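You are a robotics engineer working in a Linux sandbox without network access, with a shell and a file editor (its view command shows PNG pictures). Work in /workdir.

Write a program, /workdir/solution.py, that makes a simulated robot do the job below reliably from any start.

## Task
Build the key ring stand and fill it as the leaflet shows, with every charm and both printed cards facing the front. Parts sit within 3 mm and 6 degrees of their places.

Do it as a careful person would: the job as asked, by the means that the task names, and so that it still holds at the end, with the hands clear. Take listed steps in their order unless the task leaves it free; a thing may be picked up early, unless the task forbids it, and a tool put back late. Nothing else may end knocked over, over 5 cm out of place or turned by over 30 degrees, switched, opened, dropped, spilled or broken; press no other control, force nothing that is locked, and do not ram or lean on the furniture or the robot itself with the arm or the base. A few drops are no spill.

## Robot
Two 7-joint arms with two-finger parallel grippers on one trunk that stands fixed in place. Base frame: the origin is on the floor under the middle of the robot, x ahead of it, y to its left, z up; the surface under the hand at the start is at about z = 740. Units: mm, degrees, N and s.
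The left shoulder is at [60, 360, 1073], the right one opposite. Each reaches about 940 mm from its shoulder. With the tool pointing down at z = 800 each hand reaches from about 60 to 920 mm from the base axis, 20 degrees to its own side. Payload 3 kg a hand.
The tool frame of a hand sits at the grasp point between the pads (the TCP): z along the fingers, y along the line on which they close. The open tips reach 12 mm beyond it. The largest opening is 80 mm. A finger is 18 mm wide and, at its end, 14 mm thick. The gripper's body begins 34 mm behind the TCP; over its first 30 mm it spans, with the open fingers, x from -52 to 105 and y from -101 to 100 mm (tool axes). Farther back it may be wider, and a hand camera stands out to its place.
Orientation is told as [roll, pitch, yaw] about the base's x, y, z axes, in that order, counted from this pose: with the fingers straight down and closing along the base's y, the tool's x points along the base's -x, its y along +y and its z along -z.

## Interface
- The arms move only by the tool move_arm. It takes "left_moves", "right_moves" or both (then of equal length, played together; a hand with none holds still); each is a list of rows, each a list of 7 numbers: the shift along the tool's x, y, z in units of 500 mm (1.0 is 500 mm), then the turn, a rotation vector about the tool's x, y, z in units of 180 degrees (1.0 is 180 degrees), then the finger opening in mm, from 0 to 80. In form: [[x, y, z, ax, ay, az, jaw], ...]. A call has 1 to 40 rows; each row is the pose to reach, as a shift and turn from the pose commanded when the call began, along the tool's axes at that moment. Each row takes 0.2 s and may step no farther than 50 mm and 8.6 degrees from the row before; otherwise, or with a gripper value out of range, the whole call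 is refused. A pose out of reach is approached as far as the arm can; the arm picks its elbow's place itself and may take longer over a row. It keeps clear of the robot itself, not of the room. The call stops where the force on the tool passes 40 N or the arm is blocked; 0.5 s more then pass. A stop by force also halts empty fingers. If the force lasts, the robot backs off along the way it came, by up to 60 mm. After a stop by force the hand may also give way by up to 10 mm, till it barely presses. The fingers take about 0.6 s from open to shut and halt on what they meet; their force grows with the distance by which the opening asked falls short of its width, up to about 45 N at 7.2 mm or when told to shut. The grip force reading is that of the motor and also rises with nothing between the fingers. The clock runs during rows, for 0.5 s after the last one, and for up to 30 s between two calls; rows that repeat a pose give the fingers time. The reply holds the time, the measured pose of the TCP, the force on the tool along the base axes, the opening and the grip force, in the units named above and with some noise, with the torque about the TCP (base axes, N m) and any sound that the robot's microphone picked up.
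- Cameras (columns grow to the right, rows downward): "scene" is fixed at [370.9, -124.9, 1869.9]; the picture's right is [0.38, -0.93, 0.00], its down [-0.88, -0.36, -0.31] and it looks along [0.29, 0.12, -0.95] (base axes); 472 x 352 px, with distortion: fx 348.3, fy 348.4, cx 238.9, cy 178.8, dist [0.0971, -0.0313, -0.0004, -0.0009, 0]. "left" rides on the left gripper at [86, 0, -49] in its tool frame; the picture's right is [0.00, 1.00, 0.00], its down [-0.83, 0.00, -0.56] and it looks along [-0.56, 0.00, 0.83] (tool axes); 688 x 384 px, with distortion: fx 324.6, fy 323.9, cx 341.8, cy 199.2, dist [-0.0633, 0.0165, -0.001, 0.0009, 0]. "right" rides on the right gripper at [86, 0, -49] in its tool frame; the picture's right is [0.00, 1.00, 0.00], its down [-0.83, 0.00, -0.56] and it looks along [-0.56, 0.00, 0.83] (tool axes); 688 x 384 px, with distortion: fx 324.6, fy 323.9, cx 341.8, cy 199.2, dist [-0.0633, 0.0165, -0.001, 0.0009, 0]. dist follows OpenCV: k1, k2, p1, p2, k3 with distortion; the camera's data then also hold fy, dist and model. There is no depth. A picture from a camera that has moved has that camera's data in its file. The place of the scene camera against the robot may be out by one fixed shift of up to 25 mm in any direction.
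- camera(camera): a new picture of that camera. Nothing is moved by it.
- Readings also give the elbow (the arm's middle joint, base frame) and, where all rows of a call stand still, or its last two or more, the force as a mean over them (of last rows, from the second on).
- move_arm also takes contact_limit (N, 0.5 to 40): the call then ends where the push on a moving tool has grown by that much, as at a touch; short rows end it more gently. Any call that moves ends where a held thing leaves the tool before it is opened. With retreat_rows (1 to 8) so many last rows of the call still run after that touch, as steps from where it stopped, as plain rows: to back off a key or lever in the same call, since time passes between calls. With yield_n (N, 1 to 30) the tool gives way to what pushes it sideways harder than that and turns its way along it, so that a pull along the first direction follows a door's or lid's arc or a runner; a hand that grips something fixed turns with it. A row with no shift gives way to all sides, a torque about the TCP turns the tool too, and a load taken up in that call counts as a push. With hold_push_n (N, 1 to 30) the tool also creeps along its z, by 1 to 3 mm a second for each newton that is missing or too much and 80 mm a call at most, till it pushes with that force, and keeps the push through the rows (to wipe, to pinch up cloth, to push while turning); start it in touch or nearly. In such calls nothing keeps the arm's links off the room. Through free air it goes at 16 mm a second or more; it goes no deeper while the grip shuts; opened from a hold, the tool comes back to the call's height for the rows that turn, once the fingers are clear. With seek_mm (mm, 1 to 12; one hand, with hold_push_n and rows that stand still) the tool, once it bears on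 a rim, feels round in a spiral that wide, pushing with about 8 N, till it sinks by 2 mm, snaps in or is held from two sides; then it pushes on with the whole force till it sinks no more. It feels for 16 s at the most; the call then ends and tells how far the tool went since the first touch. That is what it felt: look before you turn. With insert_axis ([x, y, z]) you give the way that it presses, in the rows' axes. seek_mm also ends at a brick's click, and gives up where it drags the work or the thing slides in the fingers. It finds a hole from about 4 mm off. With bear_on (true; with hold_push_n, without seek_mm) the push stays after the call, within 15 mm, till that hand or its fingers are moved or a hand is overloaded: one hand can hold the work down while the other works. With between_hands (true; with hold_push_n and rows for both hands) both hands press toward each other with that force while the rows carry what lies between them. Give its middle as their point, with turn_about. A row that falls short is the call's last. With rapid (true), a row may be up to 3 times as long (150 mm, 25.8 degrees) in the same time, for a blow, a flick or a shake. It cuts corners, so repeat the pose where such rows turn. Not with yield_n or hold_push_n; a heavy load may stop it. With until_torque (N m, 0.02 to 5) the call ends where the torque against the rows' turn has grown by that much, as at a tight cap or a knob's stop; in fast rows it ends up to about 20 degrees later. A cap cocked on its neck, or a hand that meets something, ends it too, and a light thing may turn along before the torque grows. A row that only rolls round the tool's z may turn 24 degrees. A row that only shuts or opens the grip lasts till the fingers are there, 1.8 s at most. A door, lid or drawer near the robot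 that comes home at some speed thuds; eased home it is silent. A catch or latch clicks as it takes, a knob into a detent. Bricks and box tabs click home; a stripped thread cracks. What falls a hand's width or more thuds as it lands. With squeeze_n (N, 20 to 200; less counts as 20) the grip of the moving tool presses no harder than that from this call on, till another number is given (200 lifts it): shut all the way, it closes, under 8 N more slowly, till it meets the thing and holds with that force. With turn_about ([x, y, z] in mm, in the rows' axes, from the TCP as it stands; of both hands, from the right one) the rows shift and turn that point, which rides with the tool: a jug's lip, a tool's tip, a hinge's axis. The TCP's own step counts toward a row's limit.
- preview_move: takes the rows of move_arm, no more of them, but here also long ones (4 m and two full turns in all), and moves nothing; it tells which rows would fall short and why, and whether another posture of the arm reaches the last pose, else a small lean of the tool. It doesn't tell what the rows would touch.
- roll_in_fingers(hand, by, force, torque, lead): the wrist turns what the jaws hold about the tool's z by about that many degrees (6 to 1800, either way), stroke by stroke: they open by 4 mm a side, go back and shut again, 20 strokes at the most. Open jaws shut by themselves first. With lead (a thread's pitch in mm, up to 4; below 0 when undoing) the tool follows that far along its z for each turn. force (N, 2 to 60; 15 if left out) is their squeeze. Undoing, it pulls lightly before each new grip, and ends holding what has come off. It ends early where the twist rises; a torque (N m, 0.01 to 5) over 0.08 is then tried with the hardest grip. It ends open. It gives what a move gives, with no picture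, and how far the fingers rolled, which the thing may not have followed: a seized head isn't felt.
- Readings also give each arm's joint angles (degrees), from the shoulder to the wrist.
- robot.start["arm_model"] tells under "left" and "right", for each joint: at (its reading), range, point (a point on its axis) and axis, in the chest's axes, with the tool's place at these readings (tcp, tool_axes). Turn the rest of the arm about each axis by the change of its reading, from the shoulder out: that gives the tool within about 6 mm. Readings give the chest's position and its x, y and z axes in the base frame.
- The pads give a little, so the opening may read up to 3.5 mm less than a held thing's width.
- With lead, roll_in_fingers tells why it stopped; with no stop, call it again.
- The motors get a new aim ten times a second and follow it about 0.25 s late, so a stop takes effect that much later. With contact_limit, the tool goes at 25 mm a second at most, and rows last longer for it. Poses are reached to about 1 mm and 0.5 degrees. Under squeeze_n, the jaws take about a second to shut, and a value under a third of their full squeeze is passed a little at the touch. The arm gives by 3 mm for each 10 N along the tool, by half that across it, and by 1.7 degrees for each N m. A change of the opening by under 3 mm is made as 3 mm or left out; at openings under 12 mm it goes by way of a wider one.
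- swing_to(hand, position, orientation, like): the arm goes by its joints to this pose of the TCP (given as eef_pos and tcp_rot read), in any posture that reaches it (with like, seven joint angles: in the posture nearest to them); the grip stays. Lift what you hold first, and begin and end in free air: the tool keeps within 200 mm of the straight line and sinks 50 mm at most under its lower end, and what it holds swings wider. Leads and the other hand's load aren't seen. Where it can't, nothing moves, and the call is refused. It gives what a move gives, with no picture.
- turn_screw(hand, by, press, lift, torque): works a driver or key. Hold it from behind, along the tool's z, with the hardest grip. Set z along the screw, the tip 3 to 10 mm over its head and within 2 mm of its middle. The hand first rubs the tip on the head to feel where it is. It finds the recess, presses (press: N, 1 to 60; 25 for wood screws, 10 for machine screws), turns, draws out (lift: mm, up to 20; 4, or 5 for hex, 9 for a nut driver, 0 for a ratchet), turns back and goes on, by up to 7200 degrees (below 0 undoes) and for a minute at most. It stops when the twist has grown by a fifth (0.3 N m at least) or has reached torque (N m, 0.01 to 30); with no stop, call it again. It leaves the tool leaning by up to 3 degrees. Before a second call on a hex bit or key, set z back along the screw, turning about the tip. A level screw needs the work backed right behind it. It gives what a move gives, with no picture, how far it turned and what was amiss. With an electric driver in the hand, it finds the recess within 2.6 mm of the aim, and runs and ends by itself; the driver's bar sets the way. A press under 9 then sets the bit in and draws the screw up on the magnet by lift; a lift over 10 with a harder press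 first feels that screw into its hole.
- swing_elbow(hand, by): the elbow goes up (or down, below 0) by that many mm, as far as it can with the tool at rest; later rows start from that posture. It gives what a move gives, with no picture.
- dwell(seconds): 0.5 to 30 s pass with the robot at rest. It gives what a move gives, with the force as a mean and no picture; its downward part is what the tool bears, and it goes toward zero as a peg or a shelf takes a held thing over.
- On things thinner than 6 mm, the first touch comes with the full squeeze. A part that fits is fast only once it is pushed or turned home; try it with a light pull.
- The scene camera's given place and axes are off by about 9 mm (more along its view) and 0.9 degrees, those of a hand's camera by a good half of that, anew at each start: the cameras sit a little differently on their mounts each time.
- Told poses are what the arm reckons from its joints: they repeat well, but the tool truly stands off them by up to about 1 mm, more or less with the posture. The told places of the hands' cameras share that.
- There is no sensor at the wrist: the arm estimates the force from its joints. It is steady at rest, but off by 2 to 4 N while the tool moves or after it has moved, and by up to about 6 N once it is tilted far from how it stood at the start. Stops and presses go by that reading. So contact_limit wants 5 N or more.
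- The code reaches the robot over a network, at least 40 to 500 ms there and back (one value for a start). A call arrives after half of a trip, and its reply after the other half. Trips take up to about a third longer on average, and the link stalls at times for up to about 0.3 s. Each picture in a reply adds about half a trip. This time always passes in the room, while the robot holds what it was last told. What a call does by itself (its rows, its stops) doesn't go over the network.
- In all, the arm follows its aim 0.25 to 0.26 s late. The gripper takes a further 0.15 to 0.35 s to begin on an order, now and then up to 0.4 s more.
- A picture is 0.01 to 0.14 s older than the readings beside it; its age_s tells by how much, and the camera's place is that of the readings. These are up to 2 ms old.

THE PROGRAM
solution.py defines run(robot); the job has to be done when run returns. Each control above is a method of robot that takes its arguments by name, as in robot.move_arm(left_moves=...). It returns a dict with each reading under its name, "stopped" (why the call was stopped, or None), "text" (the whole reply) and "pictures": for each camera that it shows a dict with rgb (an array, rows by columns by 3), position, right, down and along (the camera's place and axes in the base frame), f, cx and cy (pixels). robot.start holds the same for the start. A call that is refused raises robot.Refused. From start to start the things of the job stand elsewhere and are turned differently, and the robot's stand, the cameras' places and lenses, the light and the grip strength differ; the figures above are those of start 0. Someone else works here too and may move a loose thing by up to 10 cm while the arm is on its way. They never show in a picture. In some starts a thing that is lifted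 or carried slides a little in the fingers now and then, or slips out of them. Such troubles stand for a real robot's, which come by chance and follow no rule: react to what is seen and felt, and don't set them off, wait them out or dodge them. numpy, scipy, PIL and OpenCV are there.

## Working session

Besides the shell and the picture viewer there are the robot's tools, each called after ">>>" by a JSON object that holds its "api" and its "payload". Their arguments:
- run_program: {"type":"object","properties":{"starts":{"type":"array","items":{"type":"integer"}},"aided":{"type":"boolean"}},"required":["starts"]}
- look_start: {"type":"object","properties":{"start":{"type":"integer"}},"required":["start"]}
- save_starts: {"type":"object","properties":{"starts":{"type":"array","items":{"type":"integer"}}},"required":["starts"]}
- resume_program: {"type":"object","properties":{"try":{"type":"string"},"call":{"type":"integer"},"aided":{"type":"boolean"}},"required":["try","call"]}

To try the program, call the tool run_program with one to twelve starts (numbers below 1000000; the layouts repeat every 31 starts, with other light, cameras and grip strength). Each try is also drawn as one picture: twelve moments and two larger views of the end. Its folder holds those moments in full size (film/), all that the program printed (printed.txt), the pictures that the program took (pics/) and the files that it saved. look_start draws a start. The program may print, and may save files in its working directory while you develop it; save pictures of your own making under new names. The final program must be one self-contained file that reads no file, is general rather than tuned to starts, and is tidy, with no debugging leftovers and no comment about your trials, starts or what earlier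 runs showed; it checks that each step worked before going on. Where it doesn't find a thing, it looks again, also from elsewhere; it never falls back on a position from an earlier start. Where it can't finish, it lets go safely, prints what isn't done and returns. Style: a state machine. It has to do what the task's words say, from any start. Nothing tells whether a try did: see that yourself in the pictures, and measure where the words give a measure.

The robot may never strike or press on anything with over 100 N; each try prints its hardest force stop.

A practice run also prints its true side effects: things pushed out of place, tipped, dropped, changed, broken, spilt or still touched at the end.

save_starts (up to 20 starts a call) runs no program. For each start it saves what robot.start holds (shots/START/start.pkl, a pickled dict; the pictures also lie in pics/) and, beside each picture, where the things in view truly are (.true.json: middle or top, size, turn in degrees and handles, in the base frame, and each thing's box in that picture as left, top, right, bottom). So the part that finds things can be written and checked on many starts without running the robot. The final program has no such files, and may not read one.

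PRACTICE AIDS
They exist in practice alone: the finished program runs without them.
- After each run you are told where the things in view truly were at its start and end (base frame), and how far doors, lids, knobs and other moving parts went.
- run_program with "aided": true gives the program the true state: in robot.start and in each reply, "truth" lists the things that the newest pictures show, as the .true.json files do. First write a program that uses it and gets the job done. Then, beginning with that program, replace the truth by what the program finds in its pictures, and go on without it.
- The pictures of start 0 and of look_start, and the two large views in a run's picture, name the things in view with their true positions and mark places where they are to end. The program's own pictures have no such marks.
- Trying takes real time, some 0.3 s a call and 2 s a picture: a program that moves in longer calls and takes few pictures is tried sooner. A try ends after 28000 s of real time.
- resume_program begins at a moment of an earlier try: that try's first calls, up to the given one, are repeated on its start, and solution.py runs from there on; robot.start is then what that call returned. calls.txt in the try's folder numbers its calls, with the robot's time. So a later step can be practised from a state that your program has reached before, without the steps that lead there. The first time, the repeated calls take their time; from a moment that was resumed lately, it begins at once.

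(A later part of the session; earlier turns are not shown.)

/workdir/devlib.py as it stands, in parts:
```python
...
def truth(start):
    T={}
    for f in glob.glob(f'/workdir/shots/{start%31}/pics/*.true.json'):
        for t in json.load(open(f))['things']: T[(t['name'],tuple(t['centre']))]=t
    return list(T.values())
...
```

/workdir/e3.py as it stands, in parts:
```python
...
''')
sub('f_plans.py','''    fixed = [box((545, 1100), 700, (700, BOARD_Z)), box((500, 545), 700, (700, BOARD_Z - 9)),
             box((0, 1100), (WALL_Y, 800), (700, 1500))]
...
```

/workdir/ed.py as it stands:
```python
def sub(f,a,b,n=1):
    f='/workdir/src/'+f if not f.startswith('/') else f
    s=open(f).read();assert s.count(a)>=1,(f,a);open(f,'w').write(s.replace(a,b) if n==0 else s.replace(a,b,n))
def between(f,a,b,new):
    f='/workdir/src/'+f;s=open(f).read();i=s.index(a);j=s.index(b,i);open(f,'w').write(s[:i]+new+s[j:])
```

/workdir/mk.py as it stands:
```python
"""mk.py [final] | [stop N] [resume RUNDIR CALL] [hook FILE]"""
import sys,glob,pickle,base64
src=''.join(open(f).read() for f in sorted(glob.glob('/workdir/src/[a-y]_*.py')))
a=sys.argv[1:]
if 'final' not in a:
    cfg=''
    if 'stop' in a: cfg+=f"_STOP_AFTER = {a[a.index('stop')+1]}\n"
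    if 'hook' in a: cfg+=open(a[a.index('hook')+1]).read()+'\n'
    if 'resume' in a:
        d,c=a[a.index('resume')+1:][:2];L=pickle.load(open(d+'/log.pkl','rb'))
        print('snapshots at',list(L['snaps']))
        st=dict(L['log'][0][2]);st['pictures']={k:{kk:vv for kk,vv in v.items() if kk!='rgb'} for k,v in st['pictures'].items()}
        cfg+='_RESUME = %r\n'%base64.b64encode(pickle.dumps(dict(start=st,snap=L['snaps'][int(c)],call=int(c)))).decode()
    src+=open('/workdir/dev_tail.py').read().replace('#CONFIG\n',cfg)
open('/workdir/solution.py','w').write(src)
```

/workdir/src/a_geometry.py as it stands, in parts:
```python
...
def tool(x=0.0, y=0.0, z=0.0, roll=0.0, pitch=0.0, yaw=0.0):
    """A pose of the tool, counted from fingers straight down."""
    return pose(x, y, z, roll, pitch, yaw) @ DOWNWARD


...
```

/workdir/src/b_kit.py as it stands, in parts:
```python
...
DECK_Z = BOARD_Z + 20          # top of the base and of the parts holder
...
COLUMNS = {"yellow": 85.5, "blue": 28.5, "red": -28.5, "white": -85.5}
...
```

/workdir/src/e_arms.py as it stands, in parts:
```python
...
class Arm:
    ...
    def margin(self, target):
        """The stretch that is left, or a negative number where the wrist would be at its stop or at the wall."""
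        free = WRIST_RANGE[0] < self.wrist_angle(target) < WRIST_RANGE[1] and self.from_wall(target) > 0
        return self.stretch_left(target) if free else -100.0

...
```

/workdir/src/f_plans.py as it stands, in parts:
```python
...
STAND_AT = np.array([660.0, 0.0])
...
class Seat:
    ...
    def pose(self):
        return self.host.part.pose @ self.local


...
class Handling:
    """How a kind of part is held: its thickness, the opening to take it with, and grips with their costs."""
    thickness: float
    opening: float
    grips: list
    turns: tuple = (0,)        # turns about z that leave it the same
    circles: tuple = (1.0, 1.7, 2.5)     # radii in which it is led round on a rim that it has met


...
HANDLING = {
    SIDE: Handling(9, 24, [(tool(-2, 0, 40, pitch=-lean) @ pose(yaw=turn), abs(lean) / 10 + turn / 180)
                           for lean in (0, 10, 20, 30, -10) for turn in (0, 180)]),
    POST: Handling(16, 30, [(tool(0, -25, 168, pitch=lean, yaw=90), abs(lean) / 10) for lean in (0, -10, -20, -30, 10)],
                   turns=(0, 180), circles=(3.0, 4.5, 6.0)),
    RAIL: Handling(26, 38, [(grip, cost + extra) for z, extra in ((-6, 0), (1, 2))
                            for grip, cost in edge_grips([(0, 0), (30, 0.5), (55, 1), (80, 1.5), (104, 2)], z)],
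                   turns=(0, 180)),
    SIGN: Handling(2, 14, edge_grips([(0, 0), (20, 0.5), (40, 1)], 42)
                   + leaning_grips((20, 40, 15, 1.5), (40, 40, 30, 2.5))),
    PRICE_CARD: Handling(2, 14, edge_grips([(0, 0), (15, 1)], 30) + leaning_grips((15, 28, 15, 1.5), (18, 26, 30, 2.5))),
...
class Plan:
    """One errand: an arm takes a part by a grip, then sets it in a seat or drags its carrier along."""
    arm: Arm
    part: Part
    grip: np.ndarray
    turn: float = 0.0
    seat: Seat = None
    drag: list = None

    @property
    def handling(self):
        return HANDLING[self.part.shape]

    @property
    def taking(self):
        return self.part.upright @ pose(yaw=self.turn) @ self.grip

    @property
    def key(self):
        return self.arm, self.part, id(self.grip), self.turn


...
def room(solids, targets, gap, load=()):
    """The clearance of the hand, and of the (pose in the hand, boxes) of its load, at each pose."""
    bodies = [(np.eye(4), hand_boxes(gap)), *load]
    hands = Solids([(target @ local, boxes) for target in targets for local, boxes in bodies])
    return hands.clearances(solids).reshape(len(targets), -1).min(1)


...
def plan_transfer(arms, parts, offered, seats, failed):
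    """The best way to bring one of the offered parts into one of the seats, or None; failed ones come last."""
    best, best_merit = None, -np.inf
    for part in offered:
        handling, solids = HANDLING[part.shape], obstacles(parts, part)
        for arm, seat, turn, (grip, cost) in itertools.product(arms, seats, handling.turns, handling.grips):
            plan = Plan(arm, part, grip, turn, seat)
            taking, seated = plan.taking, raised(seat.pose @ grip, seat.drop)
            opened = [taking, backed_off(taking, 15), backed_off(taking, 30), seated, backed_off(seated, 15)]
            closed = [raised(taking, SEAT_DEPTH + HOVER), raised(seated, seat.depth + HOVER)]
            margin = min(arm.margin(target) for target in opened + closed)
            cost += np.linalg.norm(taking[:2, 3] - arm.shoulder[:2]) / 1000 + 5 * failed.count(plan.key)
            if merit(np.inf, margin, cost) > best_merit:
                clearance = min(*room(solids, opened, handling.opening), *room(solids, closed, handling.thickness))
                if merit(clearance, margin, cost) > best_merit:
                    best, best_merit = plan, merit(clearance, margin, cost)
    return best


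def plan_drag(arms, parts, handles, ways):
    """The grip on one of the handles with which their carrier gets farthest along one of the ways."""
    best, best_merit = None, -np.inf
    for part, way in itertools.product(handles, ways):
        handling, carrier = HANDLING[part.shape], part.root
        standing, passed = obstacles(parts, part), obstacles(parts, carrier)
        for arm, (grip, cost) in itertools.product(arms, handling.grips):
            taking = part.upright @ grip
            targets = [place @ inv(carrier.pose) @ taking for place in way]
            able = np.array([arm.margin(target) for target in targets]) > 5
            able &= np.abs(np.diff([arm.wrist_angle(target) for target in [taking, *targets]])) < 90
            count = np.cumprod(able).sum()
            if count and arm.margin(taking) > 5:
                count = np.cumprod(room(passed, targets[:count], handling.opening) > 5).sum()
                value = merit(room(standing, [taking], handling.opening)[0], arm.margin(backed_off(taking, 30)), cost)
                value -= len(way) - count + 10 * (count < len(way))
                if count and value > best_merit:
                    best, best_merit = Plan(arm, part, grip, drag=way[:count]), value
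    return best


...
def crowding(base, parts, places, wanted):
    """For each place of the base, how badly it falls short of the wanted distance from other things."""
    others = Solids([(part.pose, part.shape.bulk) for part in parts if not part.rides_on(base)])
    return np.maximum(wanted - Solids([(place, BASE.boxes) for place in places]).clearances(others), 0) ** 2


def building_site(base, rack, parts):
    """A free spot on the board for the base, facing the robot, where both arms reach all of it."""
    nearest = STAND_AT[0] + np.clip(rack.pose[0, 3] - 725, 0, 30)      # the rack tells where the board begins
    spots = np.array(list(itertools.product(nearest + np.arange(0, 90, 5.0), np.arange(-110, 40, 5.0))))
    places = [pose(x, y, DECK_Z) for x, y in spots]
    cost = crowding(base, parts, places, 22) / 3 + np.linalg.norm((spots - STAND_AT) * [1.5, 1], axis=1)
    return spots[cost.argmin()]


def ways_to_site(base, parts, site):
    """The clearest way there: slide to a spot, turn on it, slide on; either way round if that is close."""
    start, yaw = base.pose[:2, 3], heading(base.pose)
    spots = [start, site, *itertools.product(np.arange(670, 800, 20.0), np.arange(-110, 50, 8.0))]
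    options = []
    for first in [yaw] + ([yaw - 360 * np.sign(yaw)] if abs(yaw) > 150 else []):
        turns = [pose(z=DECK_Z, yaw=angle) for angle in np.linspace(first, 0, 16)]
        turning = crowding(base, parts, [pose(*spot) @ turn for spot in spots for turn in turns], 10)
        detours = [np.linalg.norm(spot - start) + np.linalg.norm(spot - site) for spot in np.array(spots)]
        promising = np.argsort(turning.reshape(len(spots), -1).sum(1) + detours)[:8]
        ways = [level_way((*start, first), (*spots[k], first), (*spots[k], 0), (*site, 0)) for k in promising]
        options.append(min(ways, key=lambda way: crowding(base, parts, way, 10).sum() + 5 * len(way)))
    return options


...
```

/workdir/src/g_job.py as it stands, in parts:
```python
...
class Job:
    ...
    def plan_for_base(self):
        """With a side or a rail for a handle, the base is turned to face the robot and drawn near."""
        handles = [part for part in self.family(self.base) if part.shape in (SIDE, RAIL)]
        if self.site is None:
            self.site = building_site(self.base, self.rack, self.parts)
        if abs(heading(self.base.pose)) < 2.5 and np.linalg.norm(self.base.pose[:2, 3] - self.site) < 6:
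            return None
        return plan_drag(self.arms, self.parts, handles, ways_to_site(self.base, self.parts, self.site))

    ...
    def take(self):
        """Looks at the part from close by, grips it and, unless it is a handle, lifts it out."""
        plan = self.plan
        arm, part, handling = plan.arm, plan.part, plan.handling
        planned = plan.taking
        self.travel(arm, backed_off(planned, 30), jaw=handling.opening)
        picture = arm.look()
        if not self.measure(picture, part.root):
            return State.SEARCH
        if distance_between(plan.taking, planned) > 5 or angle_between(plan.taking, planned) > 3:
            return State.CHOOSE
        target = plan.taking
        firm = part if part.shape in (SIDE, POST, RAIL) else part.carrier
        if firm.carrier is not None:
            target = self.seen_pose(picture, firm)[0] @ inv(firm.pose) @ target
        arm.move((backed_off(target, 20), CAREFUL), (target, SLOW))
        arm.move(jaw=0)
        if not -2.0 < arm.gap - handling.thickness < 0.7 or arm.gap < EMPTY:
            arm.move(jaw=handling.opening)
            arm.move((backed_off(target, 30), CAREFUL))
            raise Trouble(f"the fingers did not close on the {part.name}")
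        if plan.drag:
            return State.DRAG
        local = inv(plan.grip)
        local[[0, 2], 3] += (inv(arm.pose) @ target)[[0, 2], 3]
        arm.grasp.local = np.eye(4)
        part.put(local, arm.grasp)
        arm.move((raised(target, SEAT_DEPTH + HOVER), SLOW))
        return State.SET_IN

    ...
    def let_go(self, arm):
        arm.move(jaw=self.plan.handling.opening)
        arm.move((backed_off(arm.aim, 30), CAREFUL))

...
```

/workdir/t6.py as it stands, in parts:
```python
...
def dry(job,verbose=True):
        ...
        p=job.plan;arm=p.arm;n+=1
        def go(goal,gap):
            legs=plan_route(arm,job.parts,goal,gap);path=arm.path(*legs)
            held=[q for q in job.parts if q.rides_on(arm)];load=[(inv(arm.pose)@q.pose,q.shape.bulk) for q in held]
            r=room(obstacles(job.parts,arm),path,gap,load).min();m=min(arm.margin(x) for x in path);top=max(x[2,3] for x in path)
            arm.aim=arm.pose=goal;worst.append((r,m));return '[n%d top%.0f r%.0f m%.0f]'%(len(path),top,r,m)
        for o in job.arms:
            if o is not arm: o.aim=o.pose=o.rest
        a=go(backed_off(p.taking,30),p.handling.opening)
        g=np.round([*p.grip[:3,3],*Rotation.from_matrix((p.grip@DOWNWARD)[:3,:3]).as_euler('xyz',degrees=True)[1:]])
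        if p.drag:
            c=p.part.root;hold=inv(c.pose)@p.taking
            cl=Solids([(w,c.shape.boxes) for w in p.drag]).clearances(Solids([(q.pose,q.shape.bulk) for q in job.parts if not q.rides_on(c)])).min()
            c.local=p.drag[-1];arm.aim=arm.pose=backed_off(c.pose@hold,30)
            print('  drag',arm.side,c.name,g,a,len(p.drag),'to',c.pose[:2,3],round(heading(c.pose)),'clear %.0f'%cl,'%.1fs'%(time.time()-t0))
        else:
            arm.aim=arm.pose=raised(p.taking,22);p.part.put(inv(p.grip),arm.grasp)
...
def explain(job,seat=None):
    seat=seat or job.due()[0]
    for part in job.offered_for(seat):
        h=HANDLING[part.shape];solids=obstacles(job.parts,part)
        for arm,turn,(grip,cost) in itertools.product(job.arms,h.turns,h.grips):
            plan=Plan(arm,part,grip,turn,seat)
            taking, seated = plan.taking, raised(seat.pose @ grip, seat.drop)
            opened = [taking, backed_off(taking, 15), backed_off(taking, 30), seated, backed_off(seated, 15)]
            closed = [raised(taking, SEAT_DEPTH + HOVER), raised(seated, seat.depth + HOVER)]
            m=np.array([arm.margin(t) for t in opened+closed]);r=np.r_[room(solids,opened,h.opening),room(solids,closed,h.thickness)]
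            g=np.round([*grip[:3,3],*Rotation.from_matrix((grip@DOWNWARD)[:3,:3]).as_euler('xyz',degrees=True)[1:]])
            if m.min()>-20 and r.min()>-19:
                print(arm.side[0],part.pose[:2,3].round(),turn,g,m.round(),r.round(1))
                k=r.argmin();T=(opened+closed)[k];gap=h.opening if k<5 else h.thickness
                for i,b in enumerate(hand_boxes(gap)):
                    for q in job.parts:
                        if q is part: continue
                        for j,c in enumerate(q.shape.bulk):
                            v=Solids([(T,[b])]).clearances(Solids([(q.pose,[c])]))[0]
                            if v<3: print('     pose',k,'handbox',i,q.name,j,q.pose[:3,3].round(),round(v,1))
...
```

```bash
cd /workdir; (python t15.py 17 17 | head -30; python t15.py 26 26 | head -40) 2>&1 | cut -c1-150; python -c "
from t15 import *
for s in (17,26,10,29,16,2): print(s,[(t['centre'],t['yaw']) for t in truth(s) if 'rail' in t['name'] or 'stand base' in t['name']])"
```

```text
17
  drag right base [-2.  0. 40.  0.  0.] [n3 top839 r8 m43] 7 to [722.5  -5. ] 0 clear 19 0.2s
  drag left card rack [  0.   0.  52.   0. -90.] [n13 top1051 r17 m214] 4 to [717.5 270. ] 0 clear 22 0.1s
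  TROUBLE no way to put in the sign
l [830. 320.] 0 [  0.  40.  42.   0. -90.] [ 35.  36.  37. -15. -18.  36. -19.] [22.  37.  48.7 30.  45.  44.  52. ]
l [830. 320.] 0 [ 0. 20. 40. 15. 90.] [34. 35. 35. -0. -1. 35. -4.] [14.  28.5 42.9 26.1 40.6 36.  48.1]
  ops 8 worst room/margin [5.5  5.81]
17
  drag right base [-2.  0. 40.  0.  0.] [n3 top839 r8 m43] 7 to [722.5  -5. ] 0 clear 19 0.2s
  drag left card rack [  0.   0.  52.   0. -90.] [n13 top1051 r17 m214] 4 to [717.5 270. ] 0 clear 22 0.1s
  TROUBLE no way to put in the sign
l [830. 320.] 0 [  0.  40.  42.   0. -90.] [ 35.  36.  37. -15. -18.  36. -19.] [22.  37.  48.7 30.  45.  44.  52. ]
l [830. 320.] 0 [ 0. 20. 40. 15. 90.] [34. 35. 35. -0. -1. 35. -4.] [14.  28.5 42.9 26.1 40.6 36.  48.1]
  ops 8 worst room/margin [5.5  5.81]
26
  drag left base [-2.  0. 40.  0.  0.] [n28 top1060 r9 m102] 47 to [660.  -5.] 0 clear 11 0.6s
  TROUBLE no way to put in the rail 2
l [ 572. -325.] 0 [  0.  80.  -6.   0. -90.] [  8.  10.  11. 142. 142.  10. 142.] [-2.9 -2.9 12.  -9.  -7.   4.  -7. ]
     pose 3 handbox 3 side 3 [660.  80. 769.] -8.5
     pose 3 handbox 4 side 3 [660.  80. 769.] -3.0
     pose 3 handbox 4 side 6 [660.  80. 769.] 3.0
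     pose 3 handbox 5 side 6 [660.  80. 769.] 2.0
     pose 3 handbox 5 side 9 [660.  80. 769.] 1.0
     pose 3 handbox 6 post 1 [742.  -5. 769.] -7.0
     pose 3 handbox 11 post 1 [742.  -5. 769.] -9.0
l [ 572. -325.] 0 [  0. 104.  -6.   0. -90.] [ 26.  28.  29. 151. 152.  28. 152.] [-3.1 -3.  12.   4.   5.   4.   5.5]
     pose 0 handbox 3 rail 0 [ 617. -343.  773.] -3.1
     pose 0 handbox 4 rail 0 [ 617. -343.  773.] 1.0
l [ 572. -325.] 0 [  0.  80.   1.   0. -90.] [  9.  10.  12. 142. 143.  11. 143.] [-2.9  4.  19.  -8.5 -7.  11.  -7. ]
     pose 3 handbox 3 side 3 [660.  80. 769.] -8.5
     pose 3 handbox 4 side 6 [660.  80. 769.] 3.0
     pose 3 handbox 6 post 1 [742.  -5. 769.] -7.0
     pose 3 handbox 11 post 1 [742.  -5. 769.] -2.0
l [ 572. -325.] 0 [  0. 104.   1.   0. -90.] [ 27.  28.  30. 152. 152.  29. 153.] [-3.1  4.  19.   4.   5.5 11.   5.5]
     pose 0 handbox 3 rail 0 [ 617. -343.  773.] -3.1
r [ 572. -325.] 0 [ 0. 80. -6.  0. 90.] [271. 274. 277.  65.  65. 275.  65.] [-2.9 -2.9 12.  -9.  -7.   4.  -7. ]
     pose 3 handbox 0 side 3 [660.  80. 769.] -8.5
     pose 3 handbox 1 side 3 [660.  80. 769.] -3.0
     pose 3 handbox 1 side 6 [660.  80. 769.] 3.0
     pose 3 handbox 2 side 6 [660.  80. 769.] 2.0
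     pose 3 handbox 2 side 9 [660.  80. 769.] 1.0
     pose 3 handbox 6 post 1 [742.  -5. 769.] -7.0
     pose 3 handbox 11 post 1 [742.  -5. 769.] -9.0
r [ 572. -325.] 0 [  0. -80.  -6.   0.  90.] [282. 285. 287. 146. 146. 286. 147.] [-0.1 -0.1 12.  -9.  -7.   5.9 -7. ]
     pose 3 handbox 0 side 3 [660. -90. 769.] -8.5
     pose 3 handbox 1 side 3 [660. -90. 769.] -3.0
     pose 3 handbox 1 side 6 [660. -90. 769.] 3.0
     pose 3 handbox 2 side 6 [660. -90. 769.] 2.0
     pose 3 handbox 2 side 9 [660. -90. 769.] 1.0
     pose 3 handbox 6 post 1 [742.  -5. 769.] -7.0
     pose 3 handbox 11 post 1 [742.  -5. 769.] -9.0
r [ 572. -325.] 0 [  0. 104.  -6.   0.  90.] [265. 268. 271.  50.  51. 270.  51.] [-3.1 -3.  12.   4.   5.   4.   5.5]
     pose 0 handbox 0 rail 0 [ 617. -343.  773.] -3.1
     pose 0 handbox 1 rail 0 [ 617. -343.  773.] 1.0
Traceback (most recent call last):
  File "/workdir/t6.py", line 19, in dry
    if job.choose() is not State.TAKE: break
       ~~~~~~~~~~^^
  File "/workdir/src/g_job.py", line 234, in choose
    raise Trouble(f"no way to put in the {due[0].label}")
devlib.Trouble: no way to put in the rail 2

During handling of the above exception, another exception occurred:

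Traceback (most recent call last):
  File "/workdir/t15.py", line 22, in <module>
    print(st);dry(layout(st),len(sys.argv)==2)
              ~~~^^^^^^^^^^^^^^^^^^^^^^^^^^^^^
  File "/workdir/t6.py", line 20, in dry
    except Trouble as e: print('  TROUBLE',e);explain(job);break
                                              ~~~~~~~^^^^^
  File "/workdir/t6.py", line 57, in explain
    print(arm.side[0],part.pose[:2,3].round(),turn,g,m.round(),r.round(1))
    ~~~~~^^^^^^^^^^^^^^^^^^^^^^^^^^^^^^^^^^^^^^^^^^^^^^^^^^^^^^^^^^^^^^^^^
BrokenPipeError: [Errno 32] Broken pipe
17 [([785.0, -30.0, 759.0], -90.0), ([599.0, -236.0, 761.0], -84.0), ([679.0, -325.0, 761.0], -90.0), ([736.0, -325.0, 761.0], -90.0)]
26 [([685.0, -22.0, 759.0], 106.0), ([572.0, -325.0, 761.0], -90.0), ([617.0, -343.0, 761.0], 91.0), ([690.0, -366.0, 761.0], -90.0)]
10 [([735.0, -30.0, 759.0], -90.0), ([567.0, -248.0, 761.0], 86.0), ([629.0, -325.0, 761.0], -90.0), ([680.0, -357.0, 761.0], 92.0)]
29 [([735.0, -30.0, 759.0], -90.0), ([570.0, -253.0, 761.0], 97.0), ([629.0, -325.0, 761.0], -90.0), ([686.0, -325.0, 761.0], -90.0)]
16 [([735.0, -30.0, 759.0], -90.0), ([564.0, -216.0, 761.0], -97.0), ([633.0, -359.0, 761.0], 93.0), ([686.0, -325.0, 761.0], -90.0)]
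2 [([735.0, -30.0, 759.0], -90.0), ([558.0, -229.0, 761.0], -85.0), ([629.0, -325.0, 761.0], -90.0), ([686.0, -325.0, 761.0], -90.0)]
```

```bash
cd /workdir; cat > e4.py <<'E'
from ed import *
f='f_plans.py'
between(f,'def building_site','def ways_to_site','''def building_site(base, rack, parts, arm):
    """A free spot for the base, facing the robot, where the arm that brings the key rings reaches all of it.

    The board begins a little in front of the rack; the base should not hang far over that edge.
    """
    spots = np.array(list(itertools.product(STAND_AT[0] + np.arange(0, 90, 5.0), np.arange(-110, 40, 5.0))))
    places = [pose(x, y, DECK_Z) for x, y in spots]
    farthest = tool(0, COLUMNS["white"] - 11, 140, yaw=-90)
    shortfall = np.maximum([15 - arm.margin(place @ farthest) for place in places], 0)
    overhang = np.clip(rack.pose[0, 3] - 65 - spots[:, 0], 0, 30)
    cost = crowding(base, parts, places, 22) / 3 + np.linalg.norm((spots - STAND_AT) * [1.5, 1], axis=1)
    return spots[(cost + 5 * shortfall + 2 * overhang).argmin()]


''')
sub('g_job.py','building_site(self.base, self.rack, self.parts)','building_site(self.base, self.rack, self.parts, self.left)')
sub(f,'(40, 40, 30, 2.5))','(10, 40, 32, 2.5))')
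sub(f,'''    """How a kind of part is held: its thickness, the opening to take it with, and grips with their costs."""
    thickness: float
    opening: float
''','''    """How a kind of part is held: its thickness, openings to take it with, and grips with their costs."""
    thickness: float
    openings: tuple            # the usual one first
''')
sub(f,'Handling(9, 24,','Handling(9, (24,),')
sub(f,'Handling(16, 30,','Handling(16, (30,),')
sub(f,'Handling(26, 38, [(grip, cost + extra) for z, extra in ((-6, 0), (1, 2))\n                            for','Handling(26, (38, 31), [(grip, cost + extra) for z, extra in ((-6, 0), (1, 2))\n                                  for')
sub(f,'(104, 2)]','(104, 2), (112, 4)]')
sub(f,'Handling(2, 14,','Handling(2, (14,),',0)
sub(f,'''    grip: np.ndarray
    turn: float = 0.0
''','''    grip: np.ndarray
    opening: float
    turn: float = 0.0
''')
sub(f,'''        for arm, seat, turn, (grip, cost) in itertools.product(arms, seats, handling.turns, handling.grips):
            plan = Plan(arm, part, grip, turn, seat)
''','''        choices = itertools.product(arms, seats, handling.openings, handling.turns, handling.grips)
        for arm, seat, opening, turn, (grip, cost) in choices:
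            plan = Plan(arm, part, grip, opening, turn, seat)
''')
sub(f,'''/ 1000 + 5 * failed.count(plan.key)
''','''/ 1000
            cost += 5 * (failed.count(plan.key) + handling.openings.index(opening))
''')
sub(f,'room(solids, opened, handling.opening)','room(solids, opened, opening)')
sub(f,'''        handling, carrier = HANDLING[part.shape], part.root
''','''        handling, carrier = HANDLING[part.shape], part.root
        opening = handling.openings[0]
''')
sub(f,'handling.opening)','opening)',0)
sub(f,'Plan(arm, part, grip, drag=','Plan(arm, part, grip, opening, drag=')
sub('g_job.py','jaw=handling.opening','jaw=plan.opening',0)
sub('g_job.py','self.plan.handling.opening','self.plan.opening',0)
sub('/workdir/t6.py','p.handling.opening','p.opening',0)
sub('/workdir/t6.py','Plan(arm,part,grip,turn,seat)','Plan(arm,part,grip,h.openings[-1],turn,seat)',0)
sub('/workdir/t6.py','h.opening,','h.openings[-1],',0)
sub('/workdir/t6.py','h.opening)','h.openings[-1])',0)
sub('/workdir/t6.py','h.opening ','h.openings[-1] ',0)
E
python e4.py; grep -n "\.opening\b" src/*.py t6.py | cut -c1-140; (OMP_NUM_THREADS=1 python t15.py 3 8 12 13 16 > /tmp/a.txt 2>&1 & OMP_NUM_THREADS=1 python t15.py 17 18 19 25 26 > /tmp/b.txt 2>&1; wait); cat /tmp/a.txt /tmp/b.txt | cut -c1-150 | grep -v "^ *pose\|^[lr] \["
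```

```text
src/g_job.py:274:        self.travel(arm, backed_off(planned, 30), jaw=plan.opening)
src/g_job.py:287:            arm.move(jaw=plan.opening)
src/g_job.py:316:        arm.move(jaw=self.plan.opening)
t6.py:29:        a=go(backed_off(p.taking,30),p.opening)
t6.py:54:            m=np.array([arm.margin(t) for t in opened+closed]);r=np.r_[room(solids,opened,h.opening),room(solids,closed,h.thickness
t6.py:58:                k=r.argmin();T=(opened+closed)[k];gap=h.opening if k<5 else h.thickness
3
  drag right base [ -2.   0.  40. -20.   0.] [n4 top839 r8 m26] 34 to [665. -50.] 0 clear 8 0.2s
  drag left card rack [  0.   0.  52.   0. -90.] [n13 top1051 r17 m202] 4 to [717.5 220. ] 0 clear 17 0.1s
  ops 27 worst room/margin [   1.76 -100.  ]
8
  drag right base [-2.  0. 40.  0.  0.] [n1 top839 r9 m130] 10 to [665. -50.] 0 clear 17 0.2s
  drag left card rack [  0.   0.  52.   0. -90.] [n13 top1051 r17 m202] 4 to [717.5 220. ] 0 clear 17 0.1s
  ops 27 worst room/margin [   1.76 -100.  ]
12
  drag right base [-2.  0. 40.  0.  0.] [n1 top839 r9 m156] 34 to [660. -55.] 0 clear 9 0.3s
  ops 26 worst room/margin [1.76 4.42]
13
  drag left base [-2.  0. 40.  0.  0.] [n14 top1052 r9 m92] 35 to [685.   0.] 0 clear 12 0.3s
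  drag left card rack [  0.   0.  52.   0. -90.] [n13 top1051 r17 m222] 4 to [717.5 320. ] 0 clear 67 0.1s
  ops 27 worst room/margin [1.76 6.08]
16
  drag right base [-2.  0. 40.  0.  0.] [n1 top839 r9 m90] 4 to [710.   0.] 0 clear 16 0.2s
  ops 26 worst room/margin [1.76 4.54]
17
  drag right base [-2.  0. 40.  0.  0.] [n3 top839 r8 m43] 8 to [715.   5.] 0 clear 12 0.2s
  drag left card rack [  0.   0.  52.   0. -90.] [n13 top1051 r17 m214] 4 to [717.5 270. ] 0 clear 12 0.1s
  ops 27 worst room/margin [1.76 4.24]
18
  drag right base [-2.  0. 40.  0.  0.] [n3 top839 r8 m85] 10 to [685.   0.] 0 clear 29 0.2s
  drag left card rack [  0.   0.  52.   0. -90.] [n13 top1051 r17 m222] 4 to [717.5 320. ] 0 clear 67 0.0s
  ops 27 worst room/margin [1.76 5.97]
19
  drag right base [-2.  0. 40.  0.  0.] [n1 top839 r9 m83] 30 to [660. -55.] 0 clear 9 0.3s
  ops 26 worst room/margin [1.76 4.61]
25
  drag right base [-2.  0. 40.  0.  0.] [n3 top839 r8 m75] 53 to [685.  -5.] 0 clear 11 0.4s
  drag left card rack [  0.   0.  52.   0. -90.] [n13 top1051 r17 m214] 4 to [717.5 270. ] 0 clear 22 0.1s
  ops 27 worst room/margin [1.76 6.14]
26
  drag left base [-2.  0. 40.  0.  0.] [n28 top1060 r9 m102] 47 to [660.  -5.] 0 clear 11 0.7s
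  ops 25 worst room/margin [1.76 4.3 ]Traceback (most recent call last):
  File "/workdir/e4.py", line 59, in <module>
    sub('/workdir/t6.py','h.opening,','h.openings[-1],',0)
    ~~~^^^^^^^^^^^^^^^^^^^^^^^^^^^^^^^^^^^^^^^^^^^^^^^^^^^
  File "/workdir/ed.py", line 3, in sub
    s=open(f).read();assert s.count(a)>=1,(f,a);open(f,'w').write(s.replace(a,b) if n==0 else s.replace(a,b,n))
                            ^^^^^^^^^^^^^
AssertionError: ('/workdir/t6.py', 'h.opening,')
```

```bash
cd /workdir; sed -i 's/h\.opening\b/h.openings[-1]/g' t6.py; python t15.py 8 | cut -c1-150
```

```text
8
   right side -> right side [-2.  0. 40.  0.  0.] [n12 top1050 r9 m19] [n7 top851 r10 m20] 0.1s
  drag right base [-2.  0. 40.  0.  0.] [n1 top839 r9 m130] 10 to [665. -50.] 0 clear 17 0.2s
   right post -> post [  0. -25. 168.   0.  90.] [n15 top987 r10 m33] [n19 top1024 r10 m26] 0.2s
   right side -> left side [-2.  0. 40.  0.  0.] [n19 top987 r9 m13] [n23 top1016 r10 m8] 0.5s
   right rail -> rail 1 [ 0.  0. -6.  0. 90.] [n15 top879 r12 m86] [n13 top860 r10 m168] 0.5s
   right rail -> rail 2 [   0. -104.   -6.    0.   90.] [n33 top951 r12 m163] [n35 top998 r6 m152] 0.7s
   right rail -> rail 3 [   0. -104.   -6.    0.   90.] [n32 top949 r12 m119] [n34 top996 r9 m108] 0.5s
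  drag left card rack [  0.   0.  52.   0. -90.] [n13 top1051 r17 m202] 4 to [717.5 220. ] 0 clear 17 0.1s
   left sign -> sign [ 0. 20. 40. 15. 90.] [n28 top874 r11 m36] [n16 top1027 r10 m-100] 0.2s
   left price card -> price card [  0.  15.  30.   0. -90.] [n33 top1034 r22 m7] [n20 top1008 r10 m7] 0.4s
   left yellow -> yellow key ring in row 1 [  0.   0.  52.   0. -90.] [n10 top874 r17 m156] [n15 top1002 r10 m146] 0.3s
   left blue -> blue key ring in row 1 [  0.   0.  52.   0. -90.] [n7 top910 r17 m161] [n12 top946 r10 m127] 0.4s
   left red -> red key ring in row 1 [  0.   0.  52.   0. -90.] [n13 top910 r17 m130] [n17 top946 r10 m93] 0.6s
   left white -> white key ring in row 1 [  0.   0.  52.   0. -90.] [n11 top910 r17 m97] [n16 top946 r10 m57] 0.5s
   right red -> white key ring in row 2 [  0. -11.  52.   0.  90.] [n19 top1060 r17 m6] [n14 top974 r10 m19] 0.5s
   right red -> red key ring in row 2 [  0. -27.  39.  70. -90.] [n34 top918 r14 m165] [n5 top916 r10 m189] 0.1s
   left red -> white key ring in row 2 [  0. -11.  52.   0. -90.] [n13 top1051 r17 m102] [n18 top1000 r9 m6] 0.3s
   right red -> red key ring in row 3 [  0. -27.  39.  70. -90.] [n21 top1056 r15 m190] [n7 top964 r2 m146] 0.2s
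   left white -> white key ring in row 2 [  0. -11.  52.   0. -90.] [n13 top1051 r17 m176] [n17 top974 r9 m10] 0.3s
   right white -> white key ring in row 3 [  0. -11.  52.   0.  90.] [n13 top1054 r10 m163] [n4 top938 r10 m116] 0.0s
   left white -> white key ring in row 2 [  0. -11.  52.   0. -90.] [n13 top1051 r17 m69] [n18 top1030 r9 m5] 0.3s
   left blue -> yellow key ring in row 2 [  0.  11.  52.   0. -90.] [n19 top982 r12 m8] [n12 top930 r10 m122] 0.4s
   left blue -> blue key ring in row 2 [ 0. 27. 39. 70. 90.] [n34 top918 r14 m126] [n5 top916 r10 m168] 0.1s
   left blue -> yellow key ring in row 2 [  0.  11.  52.   0. -90.] [n37 top924 r17 m91] [n10 top950 r10 m88] 0.3s
   left blue -> blue key ring in row 3 [ 0. 27. 39. 70. 90.] [n34 top918 r14 m126] [n7 top964 r2 m127] 0.2s
   left yellow -> yellow key ring in row 3 [  0.  11.  52.   0. -90.] [n36 top912 r9 m133] [n10 top958 r10 m76] 0.1s
   left yellow -> yellow key ring in row 2 [  0.  11.  52.   0. -90.] [n13 top966 r13 m75] [n13 top950 r10 m106] 0.3s
  ops 27 worst room/margin [   1.76 -100.  ]
```

```bash
cd /workdir; python mk.py; python -c "import solution"
```

```text
(no output)
```

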